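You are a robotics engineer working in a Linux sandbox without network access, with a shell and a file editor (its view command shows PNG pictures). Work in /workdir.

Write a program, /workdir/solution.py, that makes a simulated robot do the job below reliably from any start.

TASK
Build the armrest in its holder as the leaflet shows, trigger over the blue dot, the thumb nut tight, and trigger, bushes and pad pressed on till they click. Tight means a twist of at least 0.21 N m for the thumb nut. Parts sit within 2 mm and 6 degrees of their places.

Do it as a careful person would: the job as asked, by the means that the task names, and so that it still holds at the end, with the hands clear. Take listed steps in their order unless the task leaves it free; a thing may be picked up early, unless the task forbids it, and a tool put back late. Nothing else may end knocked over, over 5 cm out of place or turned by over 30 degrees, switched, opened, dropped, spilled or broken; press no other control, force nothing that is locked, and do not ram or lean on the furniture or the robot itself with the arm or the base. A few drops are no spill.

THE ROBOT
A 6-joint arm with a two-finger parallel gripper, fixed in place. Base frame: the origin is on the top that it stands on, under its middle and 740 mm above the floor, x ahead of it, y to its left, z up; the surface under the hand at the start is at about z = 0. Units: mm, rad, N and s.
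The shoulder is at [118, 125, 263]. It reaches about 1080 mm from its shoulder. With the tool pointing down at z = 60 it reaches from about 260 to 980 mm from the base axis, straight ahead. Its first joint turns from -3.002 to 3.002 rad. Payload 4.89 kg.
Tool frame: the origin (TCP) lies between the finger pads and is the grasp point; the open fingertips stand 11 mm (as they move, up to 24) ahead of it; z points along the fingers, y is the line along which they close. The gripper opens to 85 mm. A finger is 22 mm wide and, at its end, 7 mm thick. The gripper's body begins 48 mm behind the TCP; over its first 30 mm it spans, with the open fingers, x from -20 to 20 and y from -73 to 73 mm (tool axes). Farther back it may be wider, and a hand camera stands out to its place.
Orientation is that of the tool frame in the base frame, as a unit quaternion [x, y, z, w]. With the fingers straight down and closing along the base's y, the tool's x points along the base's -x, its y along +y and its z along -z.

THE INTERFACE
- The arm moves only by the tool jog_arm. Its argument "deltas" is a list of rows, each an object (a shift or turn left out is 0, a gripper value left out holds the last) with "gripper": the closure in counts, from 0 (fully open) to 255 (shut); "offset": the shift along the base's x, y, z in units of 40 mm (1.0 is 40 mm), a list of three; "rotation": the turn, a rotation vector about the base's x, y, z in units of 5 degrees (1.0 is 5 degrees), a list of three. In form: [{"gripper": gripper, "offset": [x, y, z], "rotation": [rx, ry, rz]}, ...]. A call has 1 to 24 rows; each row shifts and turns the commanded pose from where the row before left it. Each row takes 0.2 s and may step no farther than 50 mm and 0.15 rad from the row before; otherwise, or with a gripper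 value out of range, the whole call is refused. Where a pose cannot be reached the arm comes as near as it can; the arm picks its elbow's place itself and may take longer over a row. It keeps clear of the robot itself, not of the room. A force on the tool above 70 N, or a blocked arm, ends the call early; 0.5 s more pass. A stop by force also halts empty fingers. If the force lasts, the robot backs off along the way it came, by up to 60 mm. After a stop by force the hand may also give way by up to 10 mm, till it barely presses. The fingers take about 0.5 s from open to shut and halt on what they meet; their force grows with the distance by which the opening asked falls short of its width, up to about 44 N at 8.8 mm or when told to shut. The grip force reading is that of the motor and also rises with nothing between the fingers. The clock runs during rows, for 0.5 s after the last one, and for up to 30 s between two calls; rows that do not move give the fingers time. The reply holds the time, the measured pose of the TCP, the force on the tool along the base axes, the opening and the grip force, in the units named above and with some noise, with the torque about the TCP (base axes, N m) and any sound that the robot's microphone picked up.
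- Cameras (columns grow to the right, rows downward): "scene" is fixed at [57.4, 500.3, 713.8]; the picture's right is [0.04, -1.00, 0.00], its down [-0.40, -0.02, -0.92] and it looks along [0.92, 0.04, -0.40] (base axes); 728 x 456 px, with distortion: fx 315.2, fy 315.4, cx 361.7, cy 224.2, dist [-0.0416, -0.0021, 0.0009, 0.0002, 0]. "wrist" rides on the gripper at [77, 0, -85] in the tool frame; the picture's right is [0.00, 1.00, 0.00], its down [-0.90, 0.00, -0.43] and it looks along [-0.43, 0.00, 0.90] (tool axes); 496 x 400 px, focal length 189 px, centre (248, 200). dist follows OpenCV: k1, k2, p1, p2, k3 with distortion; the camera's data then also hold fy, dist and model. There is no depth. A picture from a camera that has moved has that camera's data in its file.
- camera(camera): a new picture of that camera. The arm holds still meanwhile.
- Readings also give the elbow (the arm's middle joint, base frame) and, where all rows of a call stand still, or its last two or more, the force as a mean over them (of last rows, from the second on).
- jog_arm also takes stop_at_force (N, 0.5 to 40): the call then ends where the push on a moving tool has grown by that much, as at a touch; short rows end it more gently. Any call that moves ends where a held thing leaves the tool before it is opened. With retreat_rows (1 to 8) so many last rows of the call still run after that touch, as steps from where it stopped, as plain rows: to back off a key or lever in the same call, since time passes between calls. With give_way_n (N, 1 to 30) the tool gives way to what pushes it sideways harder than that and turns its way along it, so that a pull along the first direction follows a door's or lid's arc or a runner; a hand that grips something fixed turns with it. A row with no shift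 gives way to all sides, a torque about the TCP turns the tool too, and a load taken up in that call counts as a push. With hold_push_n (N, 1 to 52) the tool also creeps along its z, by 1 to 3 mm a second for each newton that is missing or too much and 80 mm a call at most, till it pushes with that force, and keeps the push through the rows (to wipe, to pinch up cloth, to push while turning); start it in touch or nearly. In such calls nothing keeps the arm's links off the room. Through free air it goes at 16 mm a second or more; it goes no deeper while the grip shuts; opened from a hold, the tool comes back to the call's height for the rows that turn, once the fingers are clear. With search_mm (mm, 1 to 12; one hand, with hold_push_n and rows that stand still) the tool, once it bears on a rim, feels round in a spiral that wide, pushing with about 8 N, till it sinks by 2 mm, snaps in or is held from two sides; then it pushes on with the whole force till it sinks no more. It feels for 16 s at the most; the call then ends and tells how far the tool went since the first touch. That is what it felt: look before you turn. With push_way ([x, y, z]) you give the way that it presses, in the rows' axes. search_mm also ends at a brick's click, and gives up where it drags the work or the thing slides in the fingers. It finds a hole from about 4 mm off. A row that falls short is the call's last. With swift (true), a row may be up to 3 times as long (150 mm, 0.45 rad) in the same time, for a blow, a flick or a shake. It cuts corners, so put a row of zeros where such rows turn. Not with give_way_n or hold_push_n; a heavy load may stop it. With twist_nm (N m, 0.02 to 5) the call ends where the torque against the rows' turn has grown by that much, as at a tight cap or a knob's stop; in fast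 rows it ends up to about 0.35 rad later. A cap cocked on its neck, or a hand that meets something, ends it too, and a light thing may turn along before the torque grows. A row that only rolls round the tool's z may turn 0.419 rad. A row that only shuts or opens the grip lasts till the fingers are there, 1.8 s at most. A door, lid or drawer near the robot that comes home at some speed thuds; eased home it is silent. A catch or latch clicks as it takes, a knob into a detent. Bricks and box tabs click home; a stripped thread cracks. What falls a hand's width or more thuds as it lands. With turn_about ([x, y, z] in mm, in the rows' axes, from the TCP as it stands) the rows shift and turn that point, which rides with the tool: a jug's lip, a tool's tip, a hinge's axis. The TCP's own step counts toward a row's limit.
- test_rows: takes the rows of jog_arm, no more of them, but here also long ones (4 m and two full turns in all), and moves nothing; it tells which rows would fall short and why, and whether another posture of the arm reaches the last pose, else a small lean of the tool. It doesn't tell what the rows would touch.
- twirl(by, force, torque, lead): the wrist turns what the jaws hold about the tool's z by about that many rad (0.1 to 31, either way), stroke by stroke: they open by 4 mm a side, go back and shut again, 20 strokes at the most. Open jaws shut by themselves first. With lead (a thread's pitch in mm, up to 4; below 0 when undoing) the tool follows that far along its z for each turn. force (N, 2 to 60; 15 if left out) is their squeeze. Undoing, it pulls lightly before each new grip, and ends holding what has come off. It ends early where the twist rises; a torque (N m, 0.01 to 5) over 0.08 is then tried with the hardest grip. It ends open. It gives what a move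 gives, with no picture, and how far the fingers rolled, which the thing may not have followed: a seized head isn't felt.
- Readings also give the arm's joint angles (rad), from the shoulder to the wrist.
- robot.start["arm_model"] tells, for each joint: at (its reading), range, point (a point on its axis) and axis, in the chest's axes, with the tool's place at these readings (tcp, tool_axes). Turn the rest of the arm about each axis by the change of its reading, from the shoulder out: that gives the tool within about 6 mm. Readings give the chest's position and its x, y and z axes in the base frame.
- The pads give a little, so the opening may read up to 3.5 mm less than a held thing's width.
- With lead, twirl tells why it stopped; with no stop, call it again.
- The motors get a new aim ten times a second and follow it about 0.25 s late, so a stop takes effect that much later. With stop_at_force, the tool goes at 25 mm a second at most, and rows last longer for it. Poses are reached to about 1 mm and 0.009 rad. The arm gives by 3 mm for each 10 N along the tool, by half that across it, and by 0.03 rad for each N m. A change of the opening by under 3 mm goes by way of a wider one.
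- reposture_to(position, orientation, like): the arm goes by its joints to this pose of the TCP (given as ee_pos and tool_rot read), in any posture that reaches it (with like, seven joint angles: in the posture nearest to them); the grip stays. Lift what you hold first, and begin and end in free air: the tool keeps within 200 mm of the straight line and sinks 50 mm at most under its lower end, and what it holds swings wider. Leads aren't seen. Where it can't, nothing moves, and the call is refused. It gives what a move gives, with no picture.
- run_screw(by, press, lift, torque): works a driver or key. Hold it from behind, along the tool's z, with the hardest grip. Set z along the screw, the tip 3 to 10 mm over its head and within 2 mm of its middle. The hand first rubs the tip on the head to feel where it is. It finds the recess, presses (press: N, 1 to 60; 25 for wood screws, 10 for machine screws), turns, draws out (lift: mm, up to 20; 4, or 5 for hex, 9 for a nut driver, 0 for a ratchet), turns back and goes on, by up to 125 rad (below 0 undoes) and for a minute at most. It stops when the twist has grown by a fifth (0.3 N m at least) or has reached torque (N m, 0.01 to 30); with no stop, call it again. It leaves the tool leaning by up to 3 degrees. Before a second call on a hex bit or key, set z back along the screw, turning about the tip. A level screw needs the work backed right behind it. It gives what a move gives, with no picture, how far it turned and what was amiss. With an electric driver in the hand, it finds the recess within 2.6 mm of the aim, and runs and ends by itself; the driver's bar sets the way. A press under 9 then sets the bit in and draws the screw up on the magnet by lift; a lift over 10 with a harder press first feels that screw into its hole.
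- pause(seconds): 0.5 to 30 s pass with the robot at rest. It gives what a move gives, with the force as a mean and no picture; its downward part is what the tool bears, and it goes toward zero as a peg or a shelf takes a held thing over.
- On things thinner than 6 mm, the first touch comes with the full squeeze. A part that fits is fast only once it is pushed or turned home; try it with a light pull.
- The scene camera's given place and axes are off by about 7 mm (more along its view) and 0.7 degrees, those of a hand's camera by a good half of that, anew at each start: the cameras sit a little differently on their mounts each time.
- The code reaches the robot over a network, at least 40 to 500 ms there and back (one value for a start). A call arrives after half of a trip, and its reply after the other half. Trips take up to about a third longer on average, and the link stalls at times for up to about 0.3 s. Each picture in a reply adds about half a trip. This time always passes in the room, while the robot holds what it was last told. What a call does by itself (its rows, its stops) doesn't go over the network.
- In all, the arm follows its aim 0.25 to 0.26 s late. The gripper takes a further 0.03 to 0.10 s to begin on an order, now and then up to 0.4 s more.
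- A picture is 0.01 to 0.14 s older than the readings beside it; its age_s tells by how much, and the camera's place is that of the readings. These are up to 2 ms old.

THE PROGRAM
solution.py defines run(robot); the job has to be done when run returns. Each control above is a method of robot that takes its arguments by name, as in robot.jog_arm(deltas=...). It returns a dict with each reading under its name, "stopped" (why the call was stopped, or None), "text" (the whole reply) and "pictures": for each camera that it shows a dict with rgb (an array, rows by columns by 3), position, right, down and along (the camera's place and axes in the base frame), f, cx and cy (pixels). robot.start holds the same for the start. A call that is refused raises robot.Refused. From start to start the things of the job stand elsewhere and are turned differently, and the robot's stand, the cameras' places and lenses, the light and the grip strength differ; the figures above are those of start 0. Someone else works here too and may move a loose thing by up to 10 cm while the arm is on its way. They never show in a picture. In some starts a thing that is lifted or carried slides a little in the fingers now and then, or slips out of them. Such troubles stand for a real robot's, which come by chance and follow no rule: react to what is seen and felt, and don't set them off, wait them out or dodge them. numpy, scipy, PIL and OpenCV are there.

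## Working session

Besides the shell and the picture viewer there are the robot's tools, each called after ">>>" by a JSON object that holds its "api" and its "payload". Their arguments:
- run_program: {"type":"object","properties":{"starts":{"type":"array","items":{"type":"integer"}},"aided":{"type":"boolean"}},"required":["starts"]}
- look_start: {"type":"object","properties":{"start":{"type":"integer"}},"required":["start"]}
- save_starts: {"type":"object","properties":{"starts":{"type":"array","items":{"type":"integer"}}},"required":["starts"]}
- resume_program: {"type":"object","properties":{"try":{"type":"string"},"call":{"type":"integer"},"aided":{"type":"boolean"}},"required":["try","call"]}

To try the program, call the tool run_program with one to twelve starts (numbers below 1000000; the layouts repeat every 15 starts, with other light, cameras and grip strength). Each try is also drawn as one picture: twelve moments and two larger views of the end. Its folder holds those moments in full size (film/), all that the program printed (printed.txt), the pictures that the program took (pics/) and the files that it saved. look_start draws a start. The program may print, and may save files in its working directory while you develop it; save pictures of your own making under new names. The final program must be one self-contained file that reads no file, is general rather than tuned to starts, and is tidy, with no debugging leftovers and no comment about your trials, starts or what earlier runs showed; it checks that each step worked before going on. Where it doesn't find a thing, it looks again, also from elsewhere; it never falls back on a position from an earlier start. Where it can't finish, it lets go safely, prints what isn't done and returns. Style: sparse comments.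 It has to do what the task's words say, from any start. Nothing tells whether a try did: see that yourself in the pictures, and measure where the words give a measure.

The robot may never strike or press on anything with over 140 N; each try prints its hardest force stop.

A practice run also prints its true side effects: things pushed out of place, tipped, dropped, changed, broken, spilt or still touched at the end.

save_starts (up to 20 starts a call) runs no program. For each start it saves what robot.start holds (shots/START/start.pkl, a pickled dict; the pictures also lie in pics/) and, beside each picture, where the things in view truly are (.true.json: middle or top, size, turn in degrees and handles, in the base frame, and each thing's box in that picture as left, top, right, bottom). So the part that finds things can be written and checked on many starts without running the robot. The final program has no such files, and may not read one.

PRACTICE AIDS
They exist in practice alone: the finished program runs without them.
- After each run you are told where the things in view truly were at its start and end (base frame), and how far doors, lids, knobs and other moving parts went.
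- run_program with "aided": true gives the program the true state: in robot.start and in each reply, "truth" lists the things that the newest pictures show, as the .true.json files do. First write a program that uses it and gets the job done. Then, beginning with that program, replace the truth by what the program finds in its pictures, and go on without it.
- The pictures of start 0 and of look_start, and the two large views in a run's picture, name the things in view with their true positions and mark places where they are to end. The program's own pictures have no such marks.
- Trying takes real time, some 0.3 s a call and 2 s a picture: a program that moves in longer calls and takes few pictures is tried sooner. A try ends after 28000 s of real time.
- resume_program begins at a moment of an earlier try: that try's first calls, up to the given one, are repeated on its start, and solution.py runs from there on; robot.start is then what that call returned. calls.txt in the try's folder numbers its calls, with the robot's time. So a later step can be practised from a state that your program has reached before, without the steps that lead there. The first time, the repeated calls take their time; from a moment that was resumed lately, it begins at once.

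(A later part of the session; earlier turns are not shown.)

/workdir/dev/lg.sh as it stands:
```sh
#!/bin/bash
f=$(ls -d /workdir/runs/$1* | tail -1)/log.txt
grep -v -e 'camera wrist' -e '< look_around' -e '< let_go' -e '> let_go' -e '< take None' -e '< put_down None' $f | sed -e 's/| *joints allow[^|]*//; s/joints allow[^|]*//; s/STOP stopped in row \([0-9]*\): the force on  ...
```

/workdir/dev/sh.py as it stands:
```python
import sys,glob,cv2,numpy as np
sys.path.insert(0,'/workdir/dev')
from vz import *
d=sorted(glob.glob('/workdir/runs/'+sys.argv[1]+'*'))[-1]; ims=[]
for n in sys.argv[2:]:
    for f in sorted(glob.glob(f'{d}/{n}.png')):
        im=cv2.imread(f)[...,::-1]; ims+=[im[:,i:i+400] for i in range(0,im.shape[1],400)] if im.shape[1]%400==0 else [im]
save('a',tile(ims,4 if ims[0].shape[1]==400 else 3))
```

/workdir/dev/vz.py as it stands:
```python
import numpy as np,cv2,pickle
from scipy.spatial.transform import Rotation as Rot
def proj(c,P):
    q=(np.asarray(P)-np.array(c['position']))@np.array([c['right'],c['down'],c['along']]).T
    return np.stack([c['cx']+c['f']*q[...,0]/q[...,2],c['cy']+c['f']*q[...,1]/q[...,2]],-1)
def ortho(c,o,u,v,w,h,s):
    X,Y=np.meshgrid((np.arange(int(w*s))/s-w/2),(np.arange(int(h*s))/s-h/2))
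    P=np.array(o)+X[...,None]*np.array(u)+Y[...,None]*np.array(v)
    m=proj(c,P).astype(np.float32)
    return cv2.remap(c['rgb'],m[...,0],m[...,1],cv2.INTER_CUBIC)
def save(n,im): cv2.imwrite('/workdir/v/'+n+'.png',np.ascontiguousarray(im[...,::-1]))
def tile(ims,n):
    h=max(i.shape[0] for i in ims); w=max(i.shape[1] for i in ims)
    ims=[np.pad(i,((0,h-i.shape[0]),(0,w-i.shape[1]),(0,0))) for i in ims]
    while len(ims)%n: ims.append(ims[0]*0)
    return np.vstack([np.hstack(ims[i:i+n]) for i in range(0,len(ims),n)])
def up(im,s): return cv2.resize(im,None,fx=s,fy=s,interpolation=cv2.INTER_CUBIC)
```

```bash
cd /workdir && dev/lg.sh 026_start32 250 | awk '/^#182/{f=1} f' | grep -v plan_aside | head -22 | cut -c1-200; dev/lg.sh 026_start32 250 | awk '/^#28[0-9]/{f=1} /checkpoint sleeve/{f=0} f' | grep -v -e '^#' -e '< height' -e follow -e '< study' -e '> study' -e 'plan_build' -e plan_aside -e recover -e clear_site | cut -c1-230 | head -50; python3 dev/sh.py 026_start32 'o183*' 'o293*'
```

```text
#182 21r d=[45,7.8,15.7] g0 -> t418.7 p[966.2,263.3,109.5] F[-0.5,1.1,0.9] w84.6 
< recognise True <sleeve [941.76,318.63,22.45] up[40.8,-36]+ yaw-127.9> support 0.67 cpu1
< study [2] cpu1
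> take <sleeve [941.76,318.63,22.45] up[40.8,-36]+ yaw-127.9> Plan(c9.4 w57.5 pt[0,0,45] tcp[0,-10.9,47.9] lean11/75 open75.5/75.5 goal[677.95,401.8,0.5] yaw20.0) [2]
#184 15r d=[0.3,22.8,-27.5] g0 -> t424.6 p[967.4,285.7,81.5] F[0.8,-0.9,0.5] w84.6 
#185 1r d=[0,0,0] g29 -> t425.9 p[967.4,285.7,81.4] F[0.4,-0.6,0] w76.1 
#187 2r d=[-0.3,0.9,-4.3] g29 -> t427.7 p[966.3,287.1,77.2] F[-0.7,0.5,0.3] w76.1 
#188 6r d=[5.4,2.4,-27.5] g29 {'saf': 6} -> t429.7 p[971.9,289.9,50.3] F[0.2,0.1,0.8] w76.1 
#189 2r d=[0.1,-0.2,-2.6] g29 -> t431.0 p[972.1,289.2,47] F[-0.5,-0.3,-0.8] w76.1 
#190 1r d=[0,0.3,0.4] g29 -> t432.1 p[971.8,290.1,47.2] F[0.4,0.3,-0.5] w76.1 
#191 1r d=[0.1,-0.1,0.2] g29 -> t433.1 p[971.8,290,47.2] F[-0.5,0.6,0.4] w76.1 
#192 1r d=[0,0,0] g255 -> t434.9 p[971.5,289.9,47.1] F[-0.9,1.5,0.1] w60.0 gf22.5 
#193 2r d=[0,0,0] g255 -> t436.1 p[971.5,289.9,47.1] F[-0.4,-0.2,-0.2] w60.0 gf22.3 
#194 1r d=[0,0,0] g29 -> t437.4 p[971.5,289.9,47.1] F[0,-0.1,-0.2] w75.5 
#195 3r d=[-5.3,-3.9,34.9] g29 -> t438.9 p[965.7,285,83] F[0.3,-0.2,0.3] w75.5 
! take SETBACK the fingers missed the sleeve
! set_aside SETBACK the fingers missed the sleeve
! clear_way SETBACK the fingers missed the sleeve
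! set_aside SETBACK the fingers missed the sleeve
! clear_site SETBACK the fingers missed the sleeve
! try_step SETBACK the fingers missed the sleeve
> recover 
! take SETBACK the fingers missed the sleeve
! set_aside SETBACK the fingers missed the sleeve
! clear_way SETBACK the fingers missed the sleeve
! set_aside SETBACK the fingers missed the sleeve
! try_step SETBACK the fingers missed the sleeve
> try_step seat(column,0)
> set_aside <arm pad [1077.61,292.01,6.35] up[2,7.6]+ yaw138.1>
< recognise True <arm pad [1077.69,292.35,6.31] up[1.9,7.8]+ yaw137.8> support 0.61 cpu1
> clear_way <arm pad [1077.69,292.35,6.31] up[1.9,7.8]+ yaw137.8> [1078.2,294.3,20.7] function 0
< clear_way False 
> drag <arm pad [1077.69,292.35,6.31] up[1.9,7.8]+ yaw137.8>
< drag False 
> clear_way <arm pad [1077.69,292.35,6.31] up[1.9,7.8]+ yaw137.8> [1078.2,294.3,20.7] function 0
> set_aside <sleeve [941.83,318.23,21.65] up[40.8,-35.6]+ yaw-127.3>
< recognise True <sleeve [941.35,318.04,21.82] up[40.9,-35.5]+ yaw-127.2> support 0.64 cpu2
> take <sleeve [941.35,318.04,21.82] up[40.9,-35.5]+ yaw-127.2> Plan(c9.3 w57.5 pt[0,0,45] tcp[0,-10.9,47.9] lean12/75 open75.5/75.5 goal[677.95,401.8,0.5] yaw20.0) [2]
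! take SETBACK the fingers missed the sleeve
! set_aside SETBACK the fingers missed the sleeve
! clear_way SETBACK the fingers missed the sleeve
! set_aside SETBACK the fingers missed the sleeve
! try_step SETBACK the fingers missed the sleeve
> try_step seat(column,0)
> set_aside <arm pad [1077.69,292.35,6.31] up[1.9,7.8]+ yaw137.8>
< recognise True <arm pad [1077.68,292.26,6.33] up[1.9,7.7]+ yaw138.0> support 0.60
> clear_way <arm pad [1077.68,292.26,6.33] up[1.9,7.7]+ yaw138.0> [1078.2,294.2,20.7] function 0
< clear_way False 
> drag <arm pad [1077.68,292.26,6.33] up[1.9,7.7]+ yaw138.0>
< drag False 
> clear_way <arm pad [1077.68,292.26,6.33] up[1.9,7.7]+ yaw138.0> [1078.2,294.2,20.7] function 0
> set_aside <sleeve [941.46,318.04,21.86] up[40.9,-35.5]+ yaw-127.2>
< recognise True <sleeve [941.64,318.4,21.69] up[40.8,-35.7]+ yaw-127.3> support 0.66 cpu1
> take <sleeve [941.64,318.4,21.69] up[40.8,-35.7]+ yaw-127.3> Plan(c9.3 w57.5 pt[0,0,45] tcp[0,-10.9,47.9] lean12/75 open75.5/75.5 goal[677.95,401.8,0.5] yaw20.0) [2]
! take SETBACK the fingers missed the sleeve
! set_aside SETBACK the fingers missed the sleeve
! clear_way SETBACK the fingers missed the sleeve
! set_aside SETBACK the fingers missed the sleeve
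! try_step SETBACK the fingers missed the sleeve
> try_step seat(column,0)
> set_aside <arm pad [1077.76,291.92,5.77] up[1.3,6.8]+ yaw138.6>
< recognise True <arm pad [1077.87,292.23,6.38] up[2,7.6]+ yaw138.0> support 0.59 cpu1
> clear_way <arm pad [1077.87,292.23,6.38] up[2,7.6]+ yaw138.0> [1078.4,294.2,20.7] function 0
< clear_way False 
> drag <arm pad [1077.87,292.23,6.38] up[2,7.6]+ yaw138.0>
< drag False 
> clear_way <arm pad [1077.87,292.23,6.38] up[2,7.6]+ yaw138.0> [1078.4,294.2,20.7] function 0
> set_aside <sleeve [941.57,318.32,21.75] up[40.8,-35.6]+ yaw-127.3>
< recognise True <sleeve [942.18,318.38,21.8] up[40.8,-35.6]+ yaw-127.3> support 0.67 cpu1
> take <sleeve [942.18,318.38,21.8] up[40.8,-35.6]+ yaw-127.3> Plan(c9.3 w57.5 pt[0,0,45] tcp[0,-10.9,47.9] lean12/75 open75.5/75.5 goal[677.95,401.8,0.5] yaw20.0) [2]
! take SETBACK the fingers missed the sleeve
! set_aside SETBACK the fingers missed the sleeve
```

View /workdir/v/a.png

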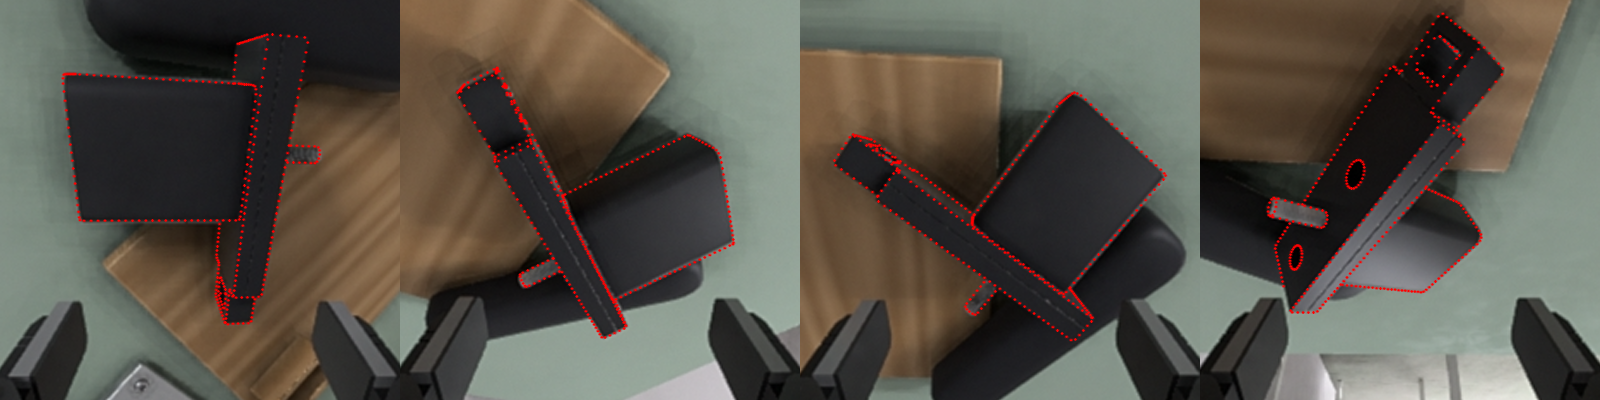

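```bash
cd /workdir && wc -l src/*.py && cat src/a_geometry.py src/b_parts.py
```

```text
   194 src/a_geometry.py
   193 src/b_parts.py
   226 src/c_arm.py
   249 src/d_vision.py
   272 src/e_find.py
   251 src/f_plan.py
   203 src/g_grips.py
   339 src/h_worker.py
   253 src/i_job.py
  2180 total
"""Builds the armrest in its holder, from parts that lie about on the table.

The hand camera finds each part by its colour and fits a model of it to the edges in several
pictures. Grips and paths are planned against those models, and each part is felt into its place.
Units are mm, rad and N. A pose is a 4 x 4 matrix.
"""
import collections
import contextlib
import copy
import functools
import itertools

import cv2
import numpy as np
from scipy import ndimage
from scipy.spatial import ConvexHull
from scipy.spatial.transform import Rotation

cv2.setNumThreads(1)
X, Y, Z = np.eye(3)
DEG = np.pi / 180
HALF_TURN = np.diag([-1.0, -1.0, 1.0, 1.0])


# ---------------------------------------------------------------- geometry

def norm(v):
    return np.linalg.norm(v, axis=-1)


def unit(v):
    v = np.asarray(v, float)
    return v / (norm(v)[..., None] + 1e-12)


def turn(vector):
    return cv2.Rodrigues(np.asarray(vector, float).reshape(3, 1))[0]


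def turn_of(R):
    return Rotation.from_matrix(R).as_rotvec()


def turn_between(a, b):
    axis = np.cross(a, b)
    if norm(axis) < 1e-9:
        axis = 1e-9 * unit(np.cross(a, [0.3, 0.5, 0.8]))
    return turn(unit(axis * 1e9) * np.arctan2(norm(axis), np.dot(a, b)))


def angle_between(a, b):
    return np.arccos(np.clip(np.sum(unit(a) * unit(b), -1), -1, 1))


def pose(p=(0, 0, 0), R=None):
    T = np.eye(4)
    T[:3, 3] = p
    if R is not None:
        T[:3, :3] = R
    return T


def inverse(T):
    return pose(-T[:3, 3] @ T[:3, :3], T[:3, :3].T)


def apply(T, points):
    return np.asarray(points, float) @ T[:3, :3].T + T[:3, 3]


def shifted(T, offset):
    return pose(offset) @ T


def turned(T, vector, centre):
    R = turn(vector)
    return pose(centre + R @ (T[:3, 3] - centre), R @ T[:3, :3])


def circle(radius, x=0.0, y=0.0, count=24):
    a = np.arange(count) * 2 * np.pi / count
    return np.stack([x + radius * np.cos(a), y + radius * np.sin(a)], 1)


def rectangle(length, width, x=0.0, y=0.0, radius=0.0):
    steps = np.linspace(0, np.pi / 2, 4 if radius < 10 else 6) if radius else [0.0]
    return np.array([[x + sx * (length / 2 - radius) + radius * np.cos(a + k * np.pi / 2),
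                      y + sy * (width / 2 - radius) + radius * np.sin(a + k * np.pi / 2)]
                     for k, (sx, sy) in enumerate([(1, 1), (-1, 1), (-1, -1), (1, -1)]) for a in steps])


def at_height(outline, z):
    return np.column_stack([outline, np.full(len(outline), float(z))])


class Solid:
    """A convex body."""

    def __init__(self, corners, colour=None):
        self.corners = np.asarray(corners, float)
        self.colour = colour
        self.hull = ConvexHull(self.corners)
        equations = self.hull.equations
        self.planes = equations[np.unique(np.round(equations, 4) + 0.0, axis=0, return_index=True)[1]]
        self.middle = (self.corners.min(0) + self.corners.max(0)) / 2
        self.radius = norm(self.corners - self.middle).max()

    def edges(self):
        normals, found = self.hull.equations[:, :3], {}
        for i, (triangle, others) in enumerate(zip(self.hull.simplices, self.hull.neighbors)):
            for k, j in enumerate(others):
                if i < j and normals[i] @ normals[j] < 0.99999:
                    found[tuple(sorted(np.delete(triangle, k)))] = normals[i], normals[j]
        return [(self.corners[a], self.corners[b], *found[a, b]) for a, b in sorted(found)]

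    def distance(self, points):
        return (points @ self.planes[:, :3].T + self.planes[:, 3]).max(-1)

    def hides(self, points, eye):
        """Whether the body stands between the eye and each point."""
        start = points @ self.planes[:, :3].T + self.planes[:, 3] + 0.15
        rate = (eye - points) @ self.planes[:, :3].T
        t = -start / np.where(np.abs(rate) < 1e-9, 1e-9, rate)
        enter = np.where(rate <= -1e-9, t, 0).max(1)
        leave = np.where(rate > -1e-9, t, 1).min(1)
        return leave > np.maximum(enter, 0) + 1e-4


def prism(outline, bottom, top, colour=None):
    return Solid(np.vstack([at_height(outline, bottom), at_height(outline, top)]), colour)


def loft(levels, colour=None):
    return Solid(np.vstack([at_height(outline, z) for outline, z in levels]), colour)


def mark(outline, z, up=1):
    """A closed line on a level face, such as the rim of a hole."""
    return at_height(outline, z), Z * up


class Shape:
    """Convex bodies and marks, with points along all edges that may show in a picture."""

    def __init__(self, solids, marks=(), spacing=3.0):
        self.solids = solids
        self.corners = np.vstack([s.corners for s in solids])
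        self.low, self.high = self.corners.min(0), self.corners.max(0)
        self.middle = (self.low + self.high) / 2
        self.radius = norm(self.corners - self.middle).max()
        edges = [edge for s in solids for edge in s.edges()]
        for line, normal in marks:
            ends = zip(line, np.roll(line, -1, 0)) if len(line) > 2 else [line]
            edges += [(a, b, normal, normal) for a, b in ends]
        rows = []
        for a, b, n1, n2 in edges:
            count = max(1, int(round(norm(b - a) / spacing)))
            weight = min(1.0, norm(b - a) / count / spacing)
            rows += [[*(a + (b - a) * (i + 0.5) / count), *unit(b - a), *n1, *n2, weight] for i in range(count)]
        rows = np.array(rows)
        p, n1, n2 = rows[:, :3], rows[:, 6:9], rows[:, 9:12]
        square = np.abs(np.sum(n1 * n2, 1)) < 0.1
        seam = square & ~self.contains(p + 0.1 * (n1 + n2)) & (
            self.contains(p + 0.1 * (n1 - n2)) | self.contains(p + 0.1 * (n2 - n1)))
        self.keep = ~seam
        rows = rows[self.keep]
        self.points, self.tangents, self.n1, self.n2 = (rows[:, i:i + 3] for i in (0, 3, 6, 9))
        self.weights = rows[:, 12]
        cosine = np.sum(self.n1 * self.n2, 1)
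        self.sharp = (cosine < 0.8) | (cosine > 0.99999)

    def distance(self, points):
        return np.min([s.distance(points) for s in self.solids], 0)

    def contains(self, points):
        return self.distance(points) < 0

    def hides(self, points, eye):
        hidden = np.zeros(len(points), bool)
        rays = points - eye
        for s in self.solids:
            t = np.clip(rays @ (s.middle - eye) / np.sum(rays * rays, 1), 0, 1)
            near = ~hidden & (norm(eye + t[:, None] * rays - s.middle) < s.radius)
            if near.any():
                hidden[near] = s.hides(points[near], eye)
        return hidden

    def visible_edges(self, eye):
        """Indices of the edge points that the eye sees, and whether each is on an outline."""
        rays = eye - self.points
        front1, front2 = np.sum(rays * self.n1, 1) > 0, np.sum(rays * self.n2, 1) > 0
        index = np.flatnonzero((front1 != front2) | (self.sharp & front1))
        index = index[~self.hides(self.points[index], eye)]
        return index, (front1 != front2)[index]


# ---------------------------------------------------------------- the things of the job
# A part's frame has its origin under its middle and z up, as it is built in. The holder's x
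# points at the blue dot and the sleeve's x at the trigger's window.

BOARD_TOP = 12.0
PEG_TOP = 24.0
HOLDER_PLATE_TOP = 8.0
SOCKET_TOP = 40.0
HEAD_TOP = 87.0
STUD_TOP = 112.0
WINDOW_X, PLUNGER_X, PIN_X, DOT_X = 80.0, 28.0, 50.0, 47.0


def block(x0, x1, y0, y1, z0, z1, colour=None):
    return prism(rectangle(x1 - x0, y1 - y0, (x0 + x1) / 2, (y0 + y1) / 2), z0, z1, colour)


def peg(radius, x, y, z0, z1, colour=None):
    return prism(circle(radius, x, y, 12), z0, z1, colour)


def disc(radius, height, bore, colour):
    rims = [mark(circle(bore, count=16), height), mark(circle(bore, count=16), 0, -1)]
    return Shape([prism(circle(radius, count=28), 0.2, height - 0.1, colour)], rims, 2.0)


def column_shape():
    body, end = rectangle(45.6, 20.8, radius=3), rectangle(42.6, 17.8, radius=1.5)
    notches = [(np.array([[-6, 10.4 * side, z + rim], [6, 10.4 * side, z + rim]]), Y * side)
               for side in (-1, 1) for z in range(30, 91, 10) for rim in (-1.2, 1.2)]
    return Shape([loft([(end, 0), (body, 1.5), (body, 118.5), (end, 120)], "steel")], notches)


def sleeve_shape():
    bars = [(68, 73.6, -14, 14), (86.4, 92, -14, 14), (73.6, 86.4, -14, -8.35), (73.6, 86.4, 8.35, 14)]
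    solids = [prism(rectangle(57.4, 33.3, radius=4), 0, 72, "black"),
              block(-44.8, 68, -21.8, 21.8, 72, HEAD_TOP, "black"),
              peg(4, 0, 0, HEAD_TOP, STUD_TOP - 0.7, "steel")]
    solids += [block(*bar, 72, HEAD_TOP, "black") for bar in bars]
    return Shape(solids, [mark(circle(6.25, x), HEAD_TOP) for x in (-PLUNGER_X, PLUNGER_X)])


def trigger_shape():
    return Shape([prism(rectangle(11.6, 15.5), 0.3, 35, "blue"),
                  prism(rectangle(17.7, 23.5, radius=2.5), 35, 42.7, "blue")], spacing=2.0)


def plunger_shape():
    ball = loft([(circle(3.3, count=10), 12), (circle(2.3, count=10), 14), (circle(0.8, count=10), 15)], "steel")
    return Shape([prism(circle(5.9, count=20), 0.3, 12, "brass"), ball], spacing=1.5)


def plate_shape():
    holes = [mark(circle(r, x, count=14), z, up) for r, x in [(3.95, -PLUNGER_X), (4.55, 0), (3.95, PLUNGER_X)]
             for z, up in [(7, 1), (0.2, -1)]]
    pins = [peg(4, x, 0, 7, 17.6, "steel") for x in (-PIN_X, PIN_X)]
    return Shape([block(-65, 65, -22, 22, 0.2, 7, "steel")] + pins, holes)


def pad_shape():
    levels = [(3, 0), (0, 3.3), (0, 22.3), (0.8, 26), (3.5, 29)]
    return Shape([loft([(rectangle(220 - 2 * i, 56 - 2 * i, radius=21 - i), z) for i, z in levels], "black")],
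                 spacing=5.0)


def holder_shape():
    solids = [block(-69.7, 69.7, -41.9, 41.9, 0.3, HOLDER_PLATE_TOP, "steel"),
              prism(rectangle(64.3, 39.3, radius=1.5), HOLDER_PLATE_TOP, SOCKET_TOP, "steel")]
    solids += [peg(4.9, x, y, HOLDER_PLATE_TOP, 10.3, "steel") for x in (-59, 59) for y in (-31.5, 31.5)]
    marks = [mark(circle(8, DOT_X), HOLDER_PLATE_TOP), mark(rectangle(49.5, 24.5), SOCKET_TOP)]
    return Shape(solids, marks, 4.0)


def parts_board_shape():
    solids = [block(-125, 125, -115, 115, 0.7, 11.5, "wood"), block(-101.5, -78.5, -93.5, -66.5, 11.5, 28, "wood")]
    for x, y, radius, shoulder, top in [(-90, -5, 7, 24, 28), (-30, -5, 8, 18, 23), (30, -5, 8, 18, 27),
                                        (90, -5, 8, 18, 27), (90, -80, 9.5, 24, 29)]:
        solids += [peg(radius, x, y, 11.5, shoulder, "wood"), peg(3.4, x, y, shoulder, top, "wood")]
    for side in (-1, 1):
        solids += [peg(12, 30 * side, -80, 11.5, 15, "wood"),
                   block(40 * side - 5, 40 * side + 5, 60, 100, 11.5, 24, "wood")]
    return Shape(solids, spacing=6.0)


def sleeve_board_shape():
    return Shape([block(-125, 125, -110, 110, 0.7, 11.5, "wood"), block(56, 114, 43.5, 76.5, 11.5, 37, "wood")],
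                 [mark(rectangle(48, 23, 85, 60), 37)], 6.0)


def leaflet_shape():
    return Shape([Solid([[x, y, z] for x in (-210, 210) for y, z in [(-96, 0), (56, 265), (60, 263), (96, 0)]],
                        "paper")], spacing=12.0)


def rest_poses(shape, symmetry, reversible):
    """The ways in which a shape can lie on the table, the upright one first."""
    volumes = [solid.hull.volume for solid in shape.solids]
    centre = np.average([solid.middle for solid in shape.solids], 0, volumes)
    hull, found = Solid(shape.corners), {}
    for plane in sorted(hull.planes, key=lambda plane: (plane[2], -abs(plane[:2]).max())):
        down, height = plane[:3], -(centre @ plane[:3] + plane[3])
        R = turn_between(down, -Z)
        foot = (hull.corners[np.abs(hull.corners @ down + plane[3]) < 0.05] - centre) @ R.T
        if -ConvexHull(foot[:, :2]).equations[:, 2].max() > 0.1 * height:
            x, y, z = np.round(down, 1)
            key = {0: (), 1: (x, y), 2: (abs(x), abs(y))}[symmetry] + (abs(z) if reversible else z,)
            found.setdefault(key, pose(height * Z - R @ centre, R))
    return list(found.values())


class Kind:
    """A sort of thing. Its symmetry is 1, 2 (a half turn about z) or 0 (round)."""

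    def __init__(self, name, shape, symmetry, count=1, reversible=False, tumbles=True):
        self.name, self.shape, self.symmetry = name, shape, symmetry
        self.count, self.reversible = count, reversible
        self.colour = shape.solids[0].colour
        self.rests = rest_poses(shape, symmetry, reversible) if tumbles else [pose(-shape.middle * [1, 1, 0])]
        turns = np.linspace(0, 2 * np.pi, symmetry or 24, endpoint=False)
        flips = [turned(np.eye(4), X * np.pi * k, shape.middle) for k in range(1 + reversible)]
        self.twins = np.array([pose(R=turn(Z * a)) @ flip for flip in flips for a in turns])


COLUMN = Kind("column", column_shape(), 2, reversible=True)
SLEEVE = Kind("sleeve", sleeve_shape(), 1)
TRIGGER = Kind("trigger", trigger_shape(), 2)
PLUNGER = Kind("ball plunger", plunger_shape(), 0, count=2)
RING = Kind("glide ring", disc(17.9, 4, 4.6, "white"), 0, reversible=True)
PLATE = Kind("swivel plate", plate_shape(), 2)
WASHER = Kind("washer", disc(11.8, 2.5, 4.8, "steel"), 0, reversible=True)
NUT = Kind("thumb nut", disc(14, 12, 4.6, "brass"), 0, reversible=True)
BUSH = Kind("pad bush", disc(14.9, 16, 4.4, "orange"), 0, count=2, reversible=True)
PAD = Kind("arm pad", pad_shape(), 2, tumbles=False)
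PARTS = [COLUMN, SLEEVE, TRIGGER, PLUNGER, RING, PLATE, WASHER, NUT, BUSH, PAD]

HOLDER = Kind("holder", holder_shape(), 1, tumbles=False)
PARTS_BOARD = Kind("parts board", parts_board_shape(), 1, tumbles=False)
SLEEVE_BOARD = Kind("sleeve board", sleeve_board_shape(), 1, tumbles=False)
BOARDS = [PARTS_BOARD, SLEEVE_BOARD]
LEAFLET = Kind("leaflet", leaflet_shape(), 1, tumbles=False)
TIN = Kind("grease tin", Shape([prism(circle(44), 0, 72, "tin")], spacing=6.0), 0, tumbles=False)
CARTON = Kind("carton", Shape([block(-70, 70, -50, 50, 0, 70, "wood")], spacing=6.0), 2, tumbles=False)
BYSTANDERS = [LEAFLET, TIN, CARTON]
STAND = Kind("robot stand", Shape([block(-108, 165, -221, 128, 62, 101, "black"), peg(32, -75, -172, 101, 1200)],
                                  spacing=100.0), 1, tumbles=False)


class Thing:
    def __init__(self, kind, T):
        self.kind, self.shape, self.pose = kind, kind.shape, T
        self.built_in, self.moves = False, 0

    @property
    def middle(self):
        return apply(self.pose, self.shape.middle)

    @property
    def up(self):
        return self.pose[:3, 2]

    @property
    def corners(self):
        return apply(self.pose, self.shape.corners)

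    def distance(self, points, within=25.0):
        """Distance of each point from the thing; exact only up to the given range."""
        result = np.full(len(points), float(within))
        local = apply(inverse(self.pose), points)
        near = np.flatnonzero(((local > self.shape.low - within) & (local < self.shape.high + within)).all(1))
        local = local[near]
        for solid in self.shape.solids if len(near) else []:
            close = norm(local - solid.middle) < solid.radius + within
            if close.any():
                result[near[close]] = np.minimum(result[near[close]], solid.distance(local[close]))
        return result

    def span(self, places):
        """The thing's lowest and highest z over each place; the wrong way round where it is not there."""
        low, high = np.full(len(places), np.inf), np.full(len(places), -np.inf)
        for solid in self.shape.solids:
            normals = solid.planes[:, :3] @ self.pose[:3, :3].T
            rise = np.where(np.abs(normals[:, 2]) < 1e-6, 1e-6, normals[:, 2])
            z = (normals @ self.pose[:3, 3] - solid.planes[:, 3] - places[:, :2] @ normals[:, :2].T) / rise
            bottom, top = z[:, rise < 0].max(1), z[:, rise > 0].min(1)
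            hit = top > bottom
            low[hit], high[hit] = np.minimum(low, bottom)[hit], np.maximum(high, top)[hit]
        return low, high

    def hides(self, points, eye):
        back = inverse(self.pose)
        return self.shape.hides(apply(back, points), apply(back, eye))
```

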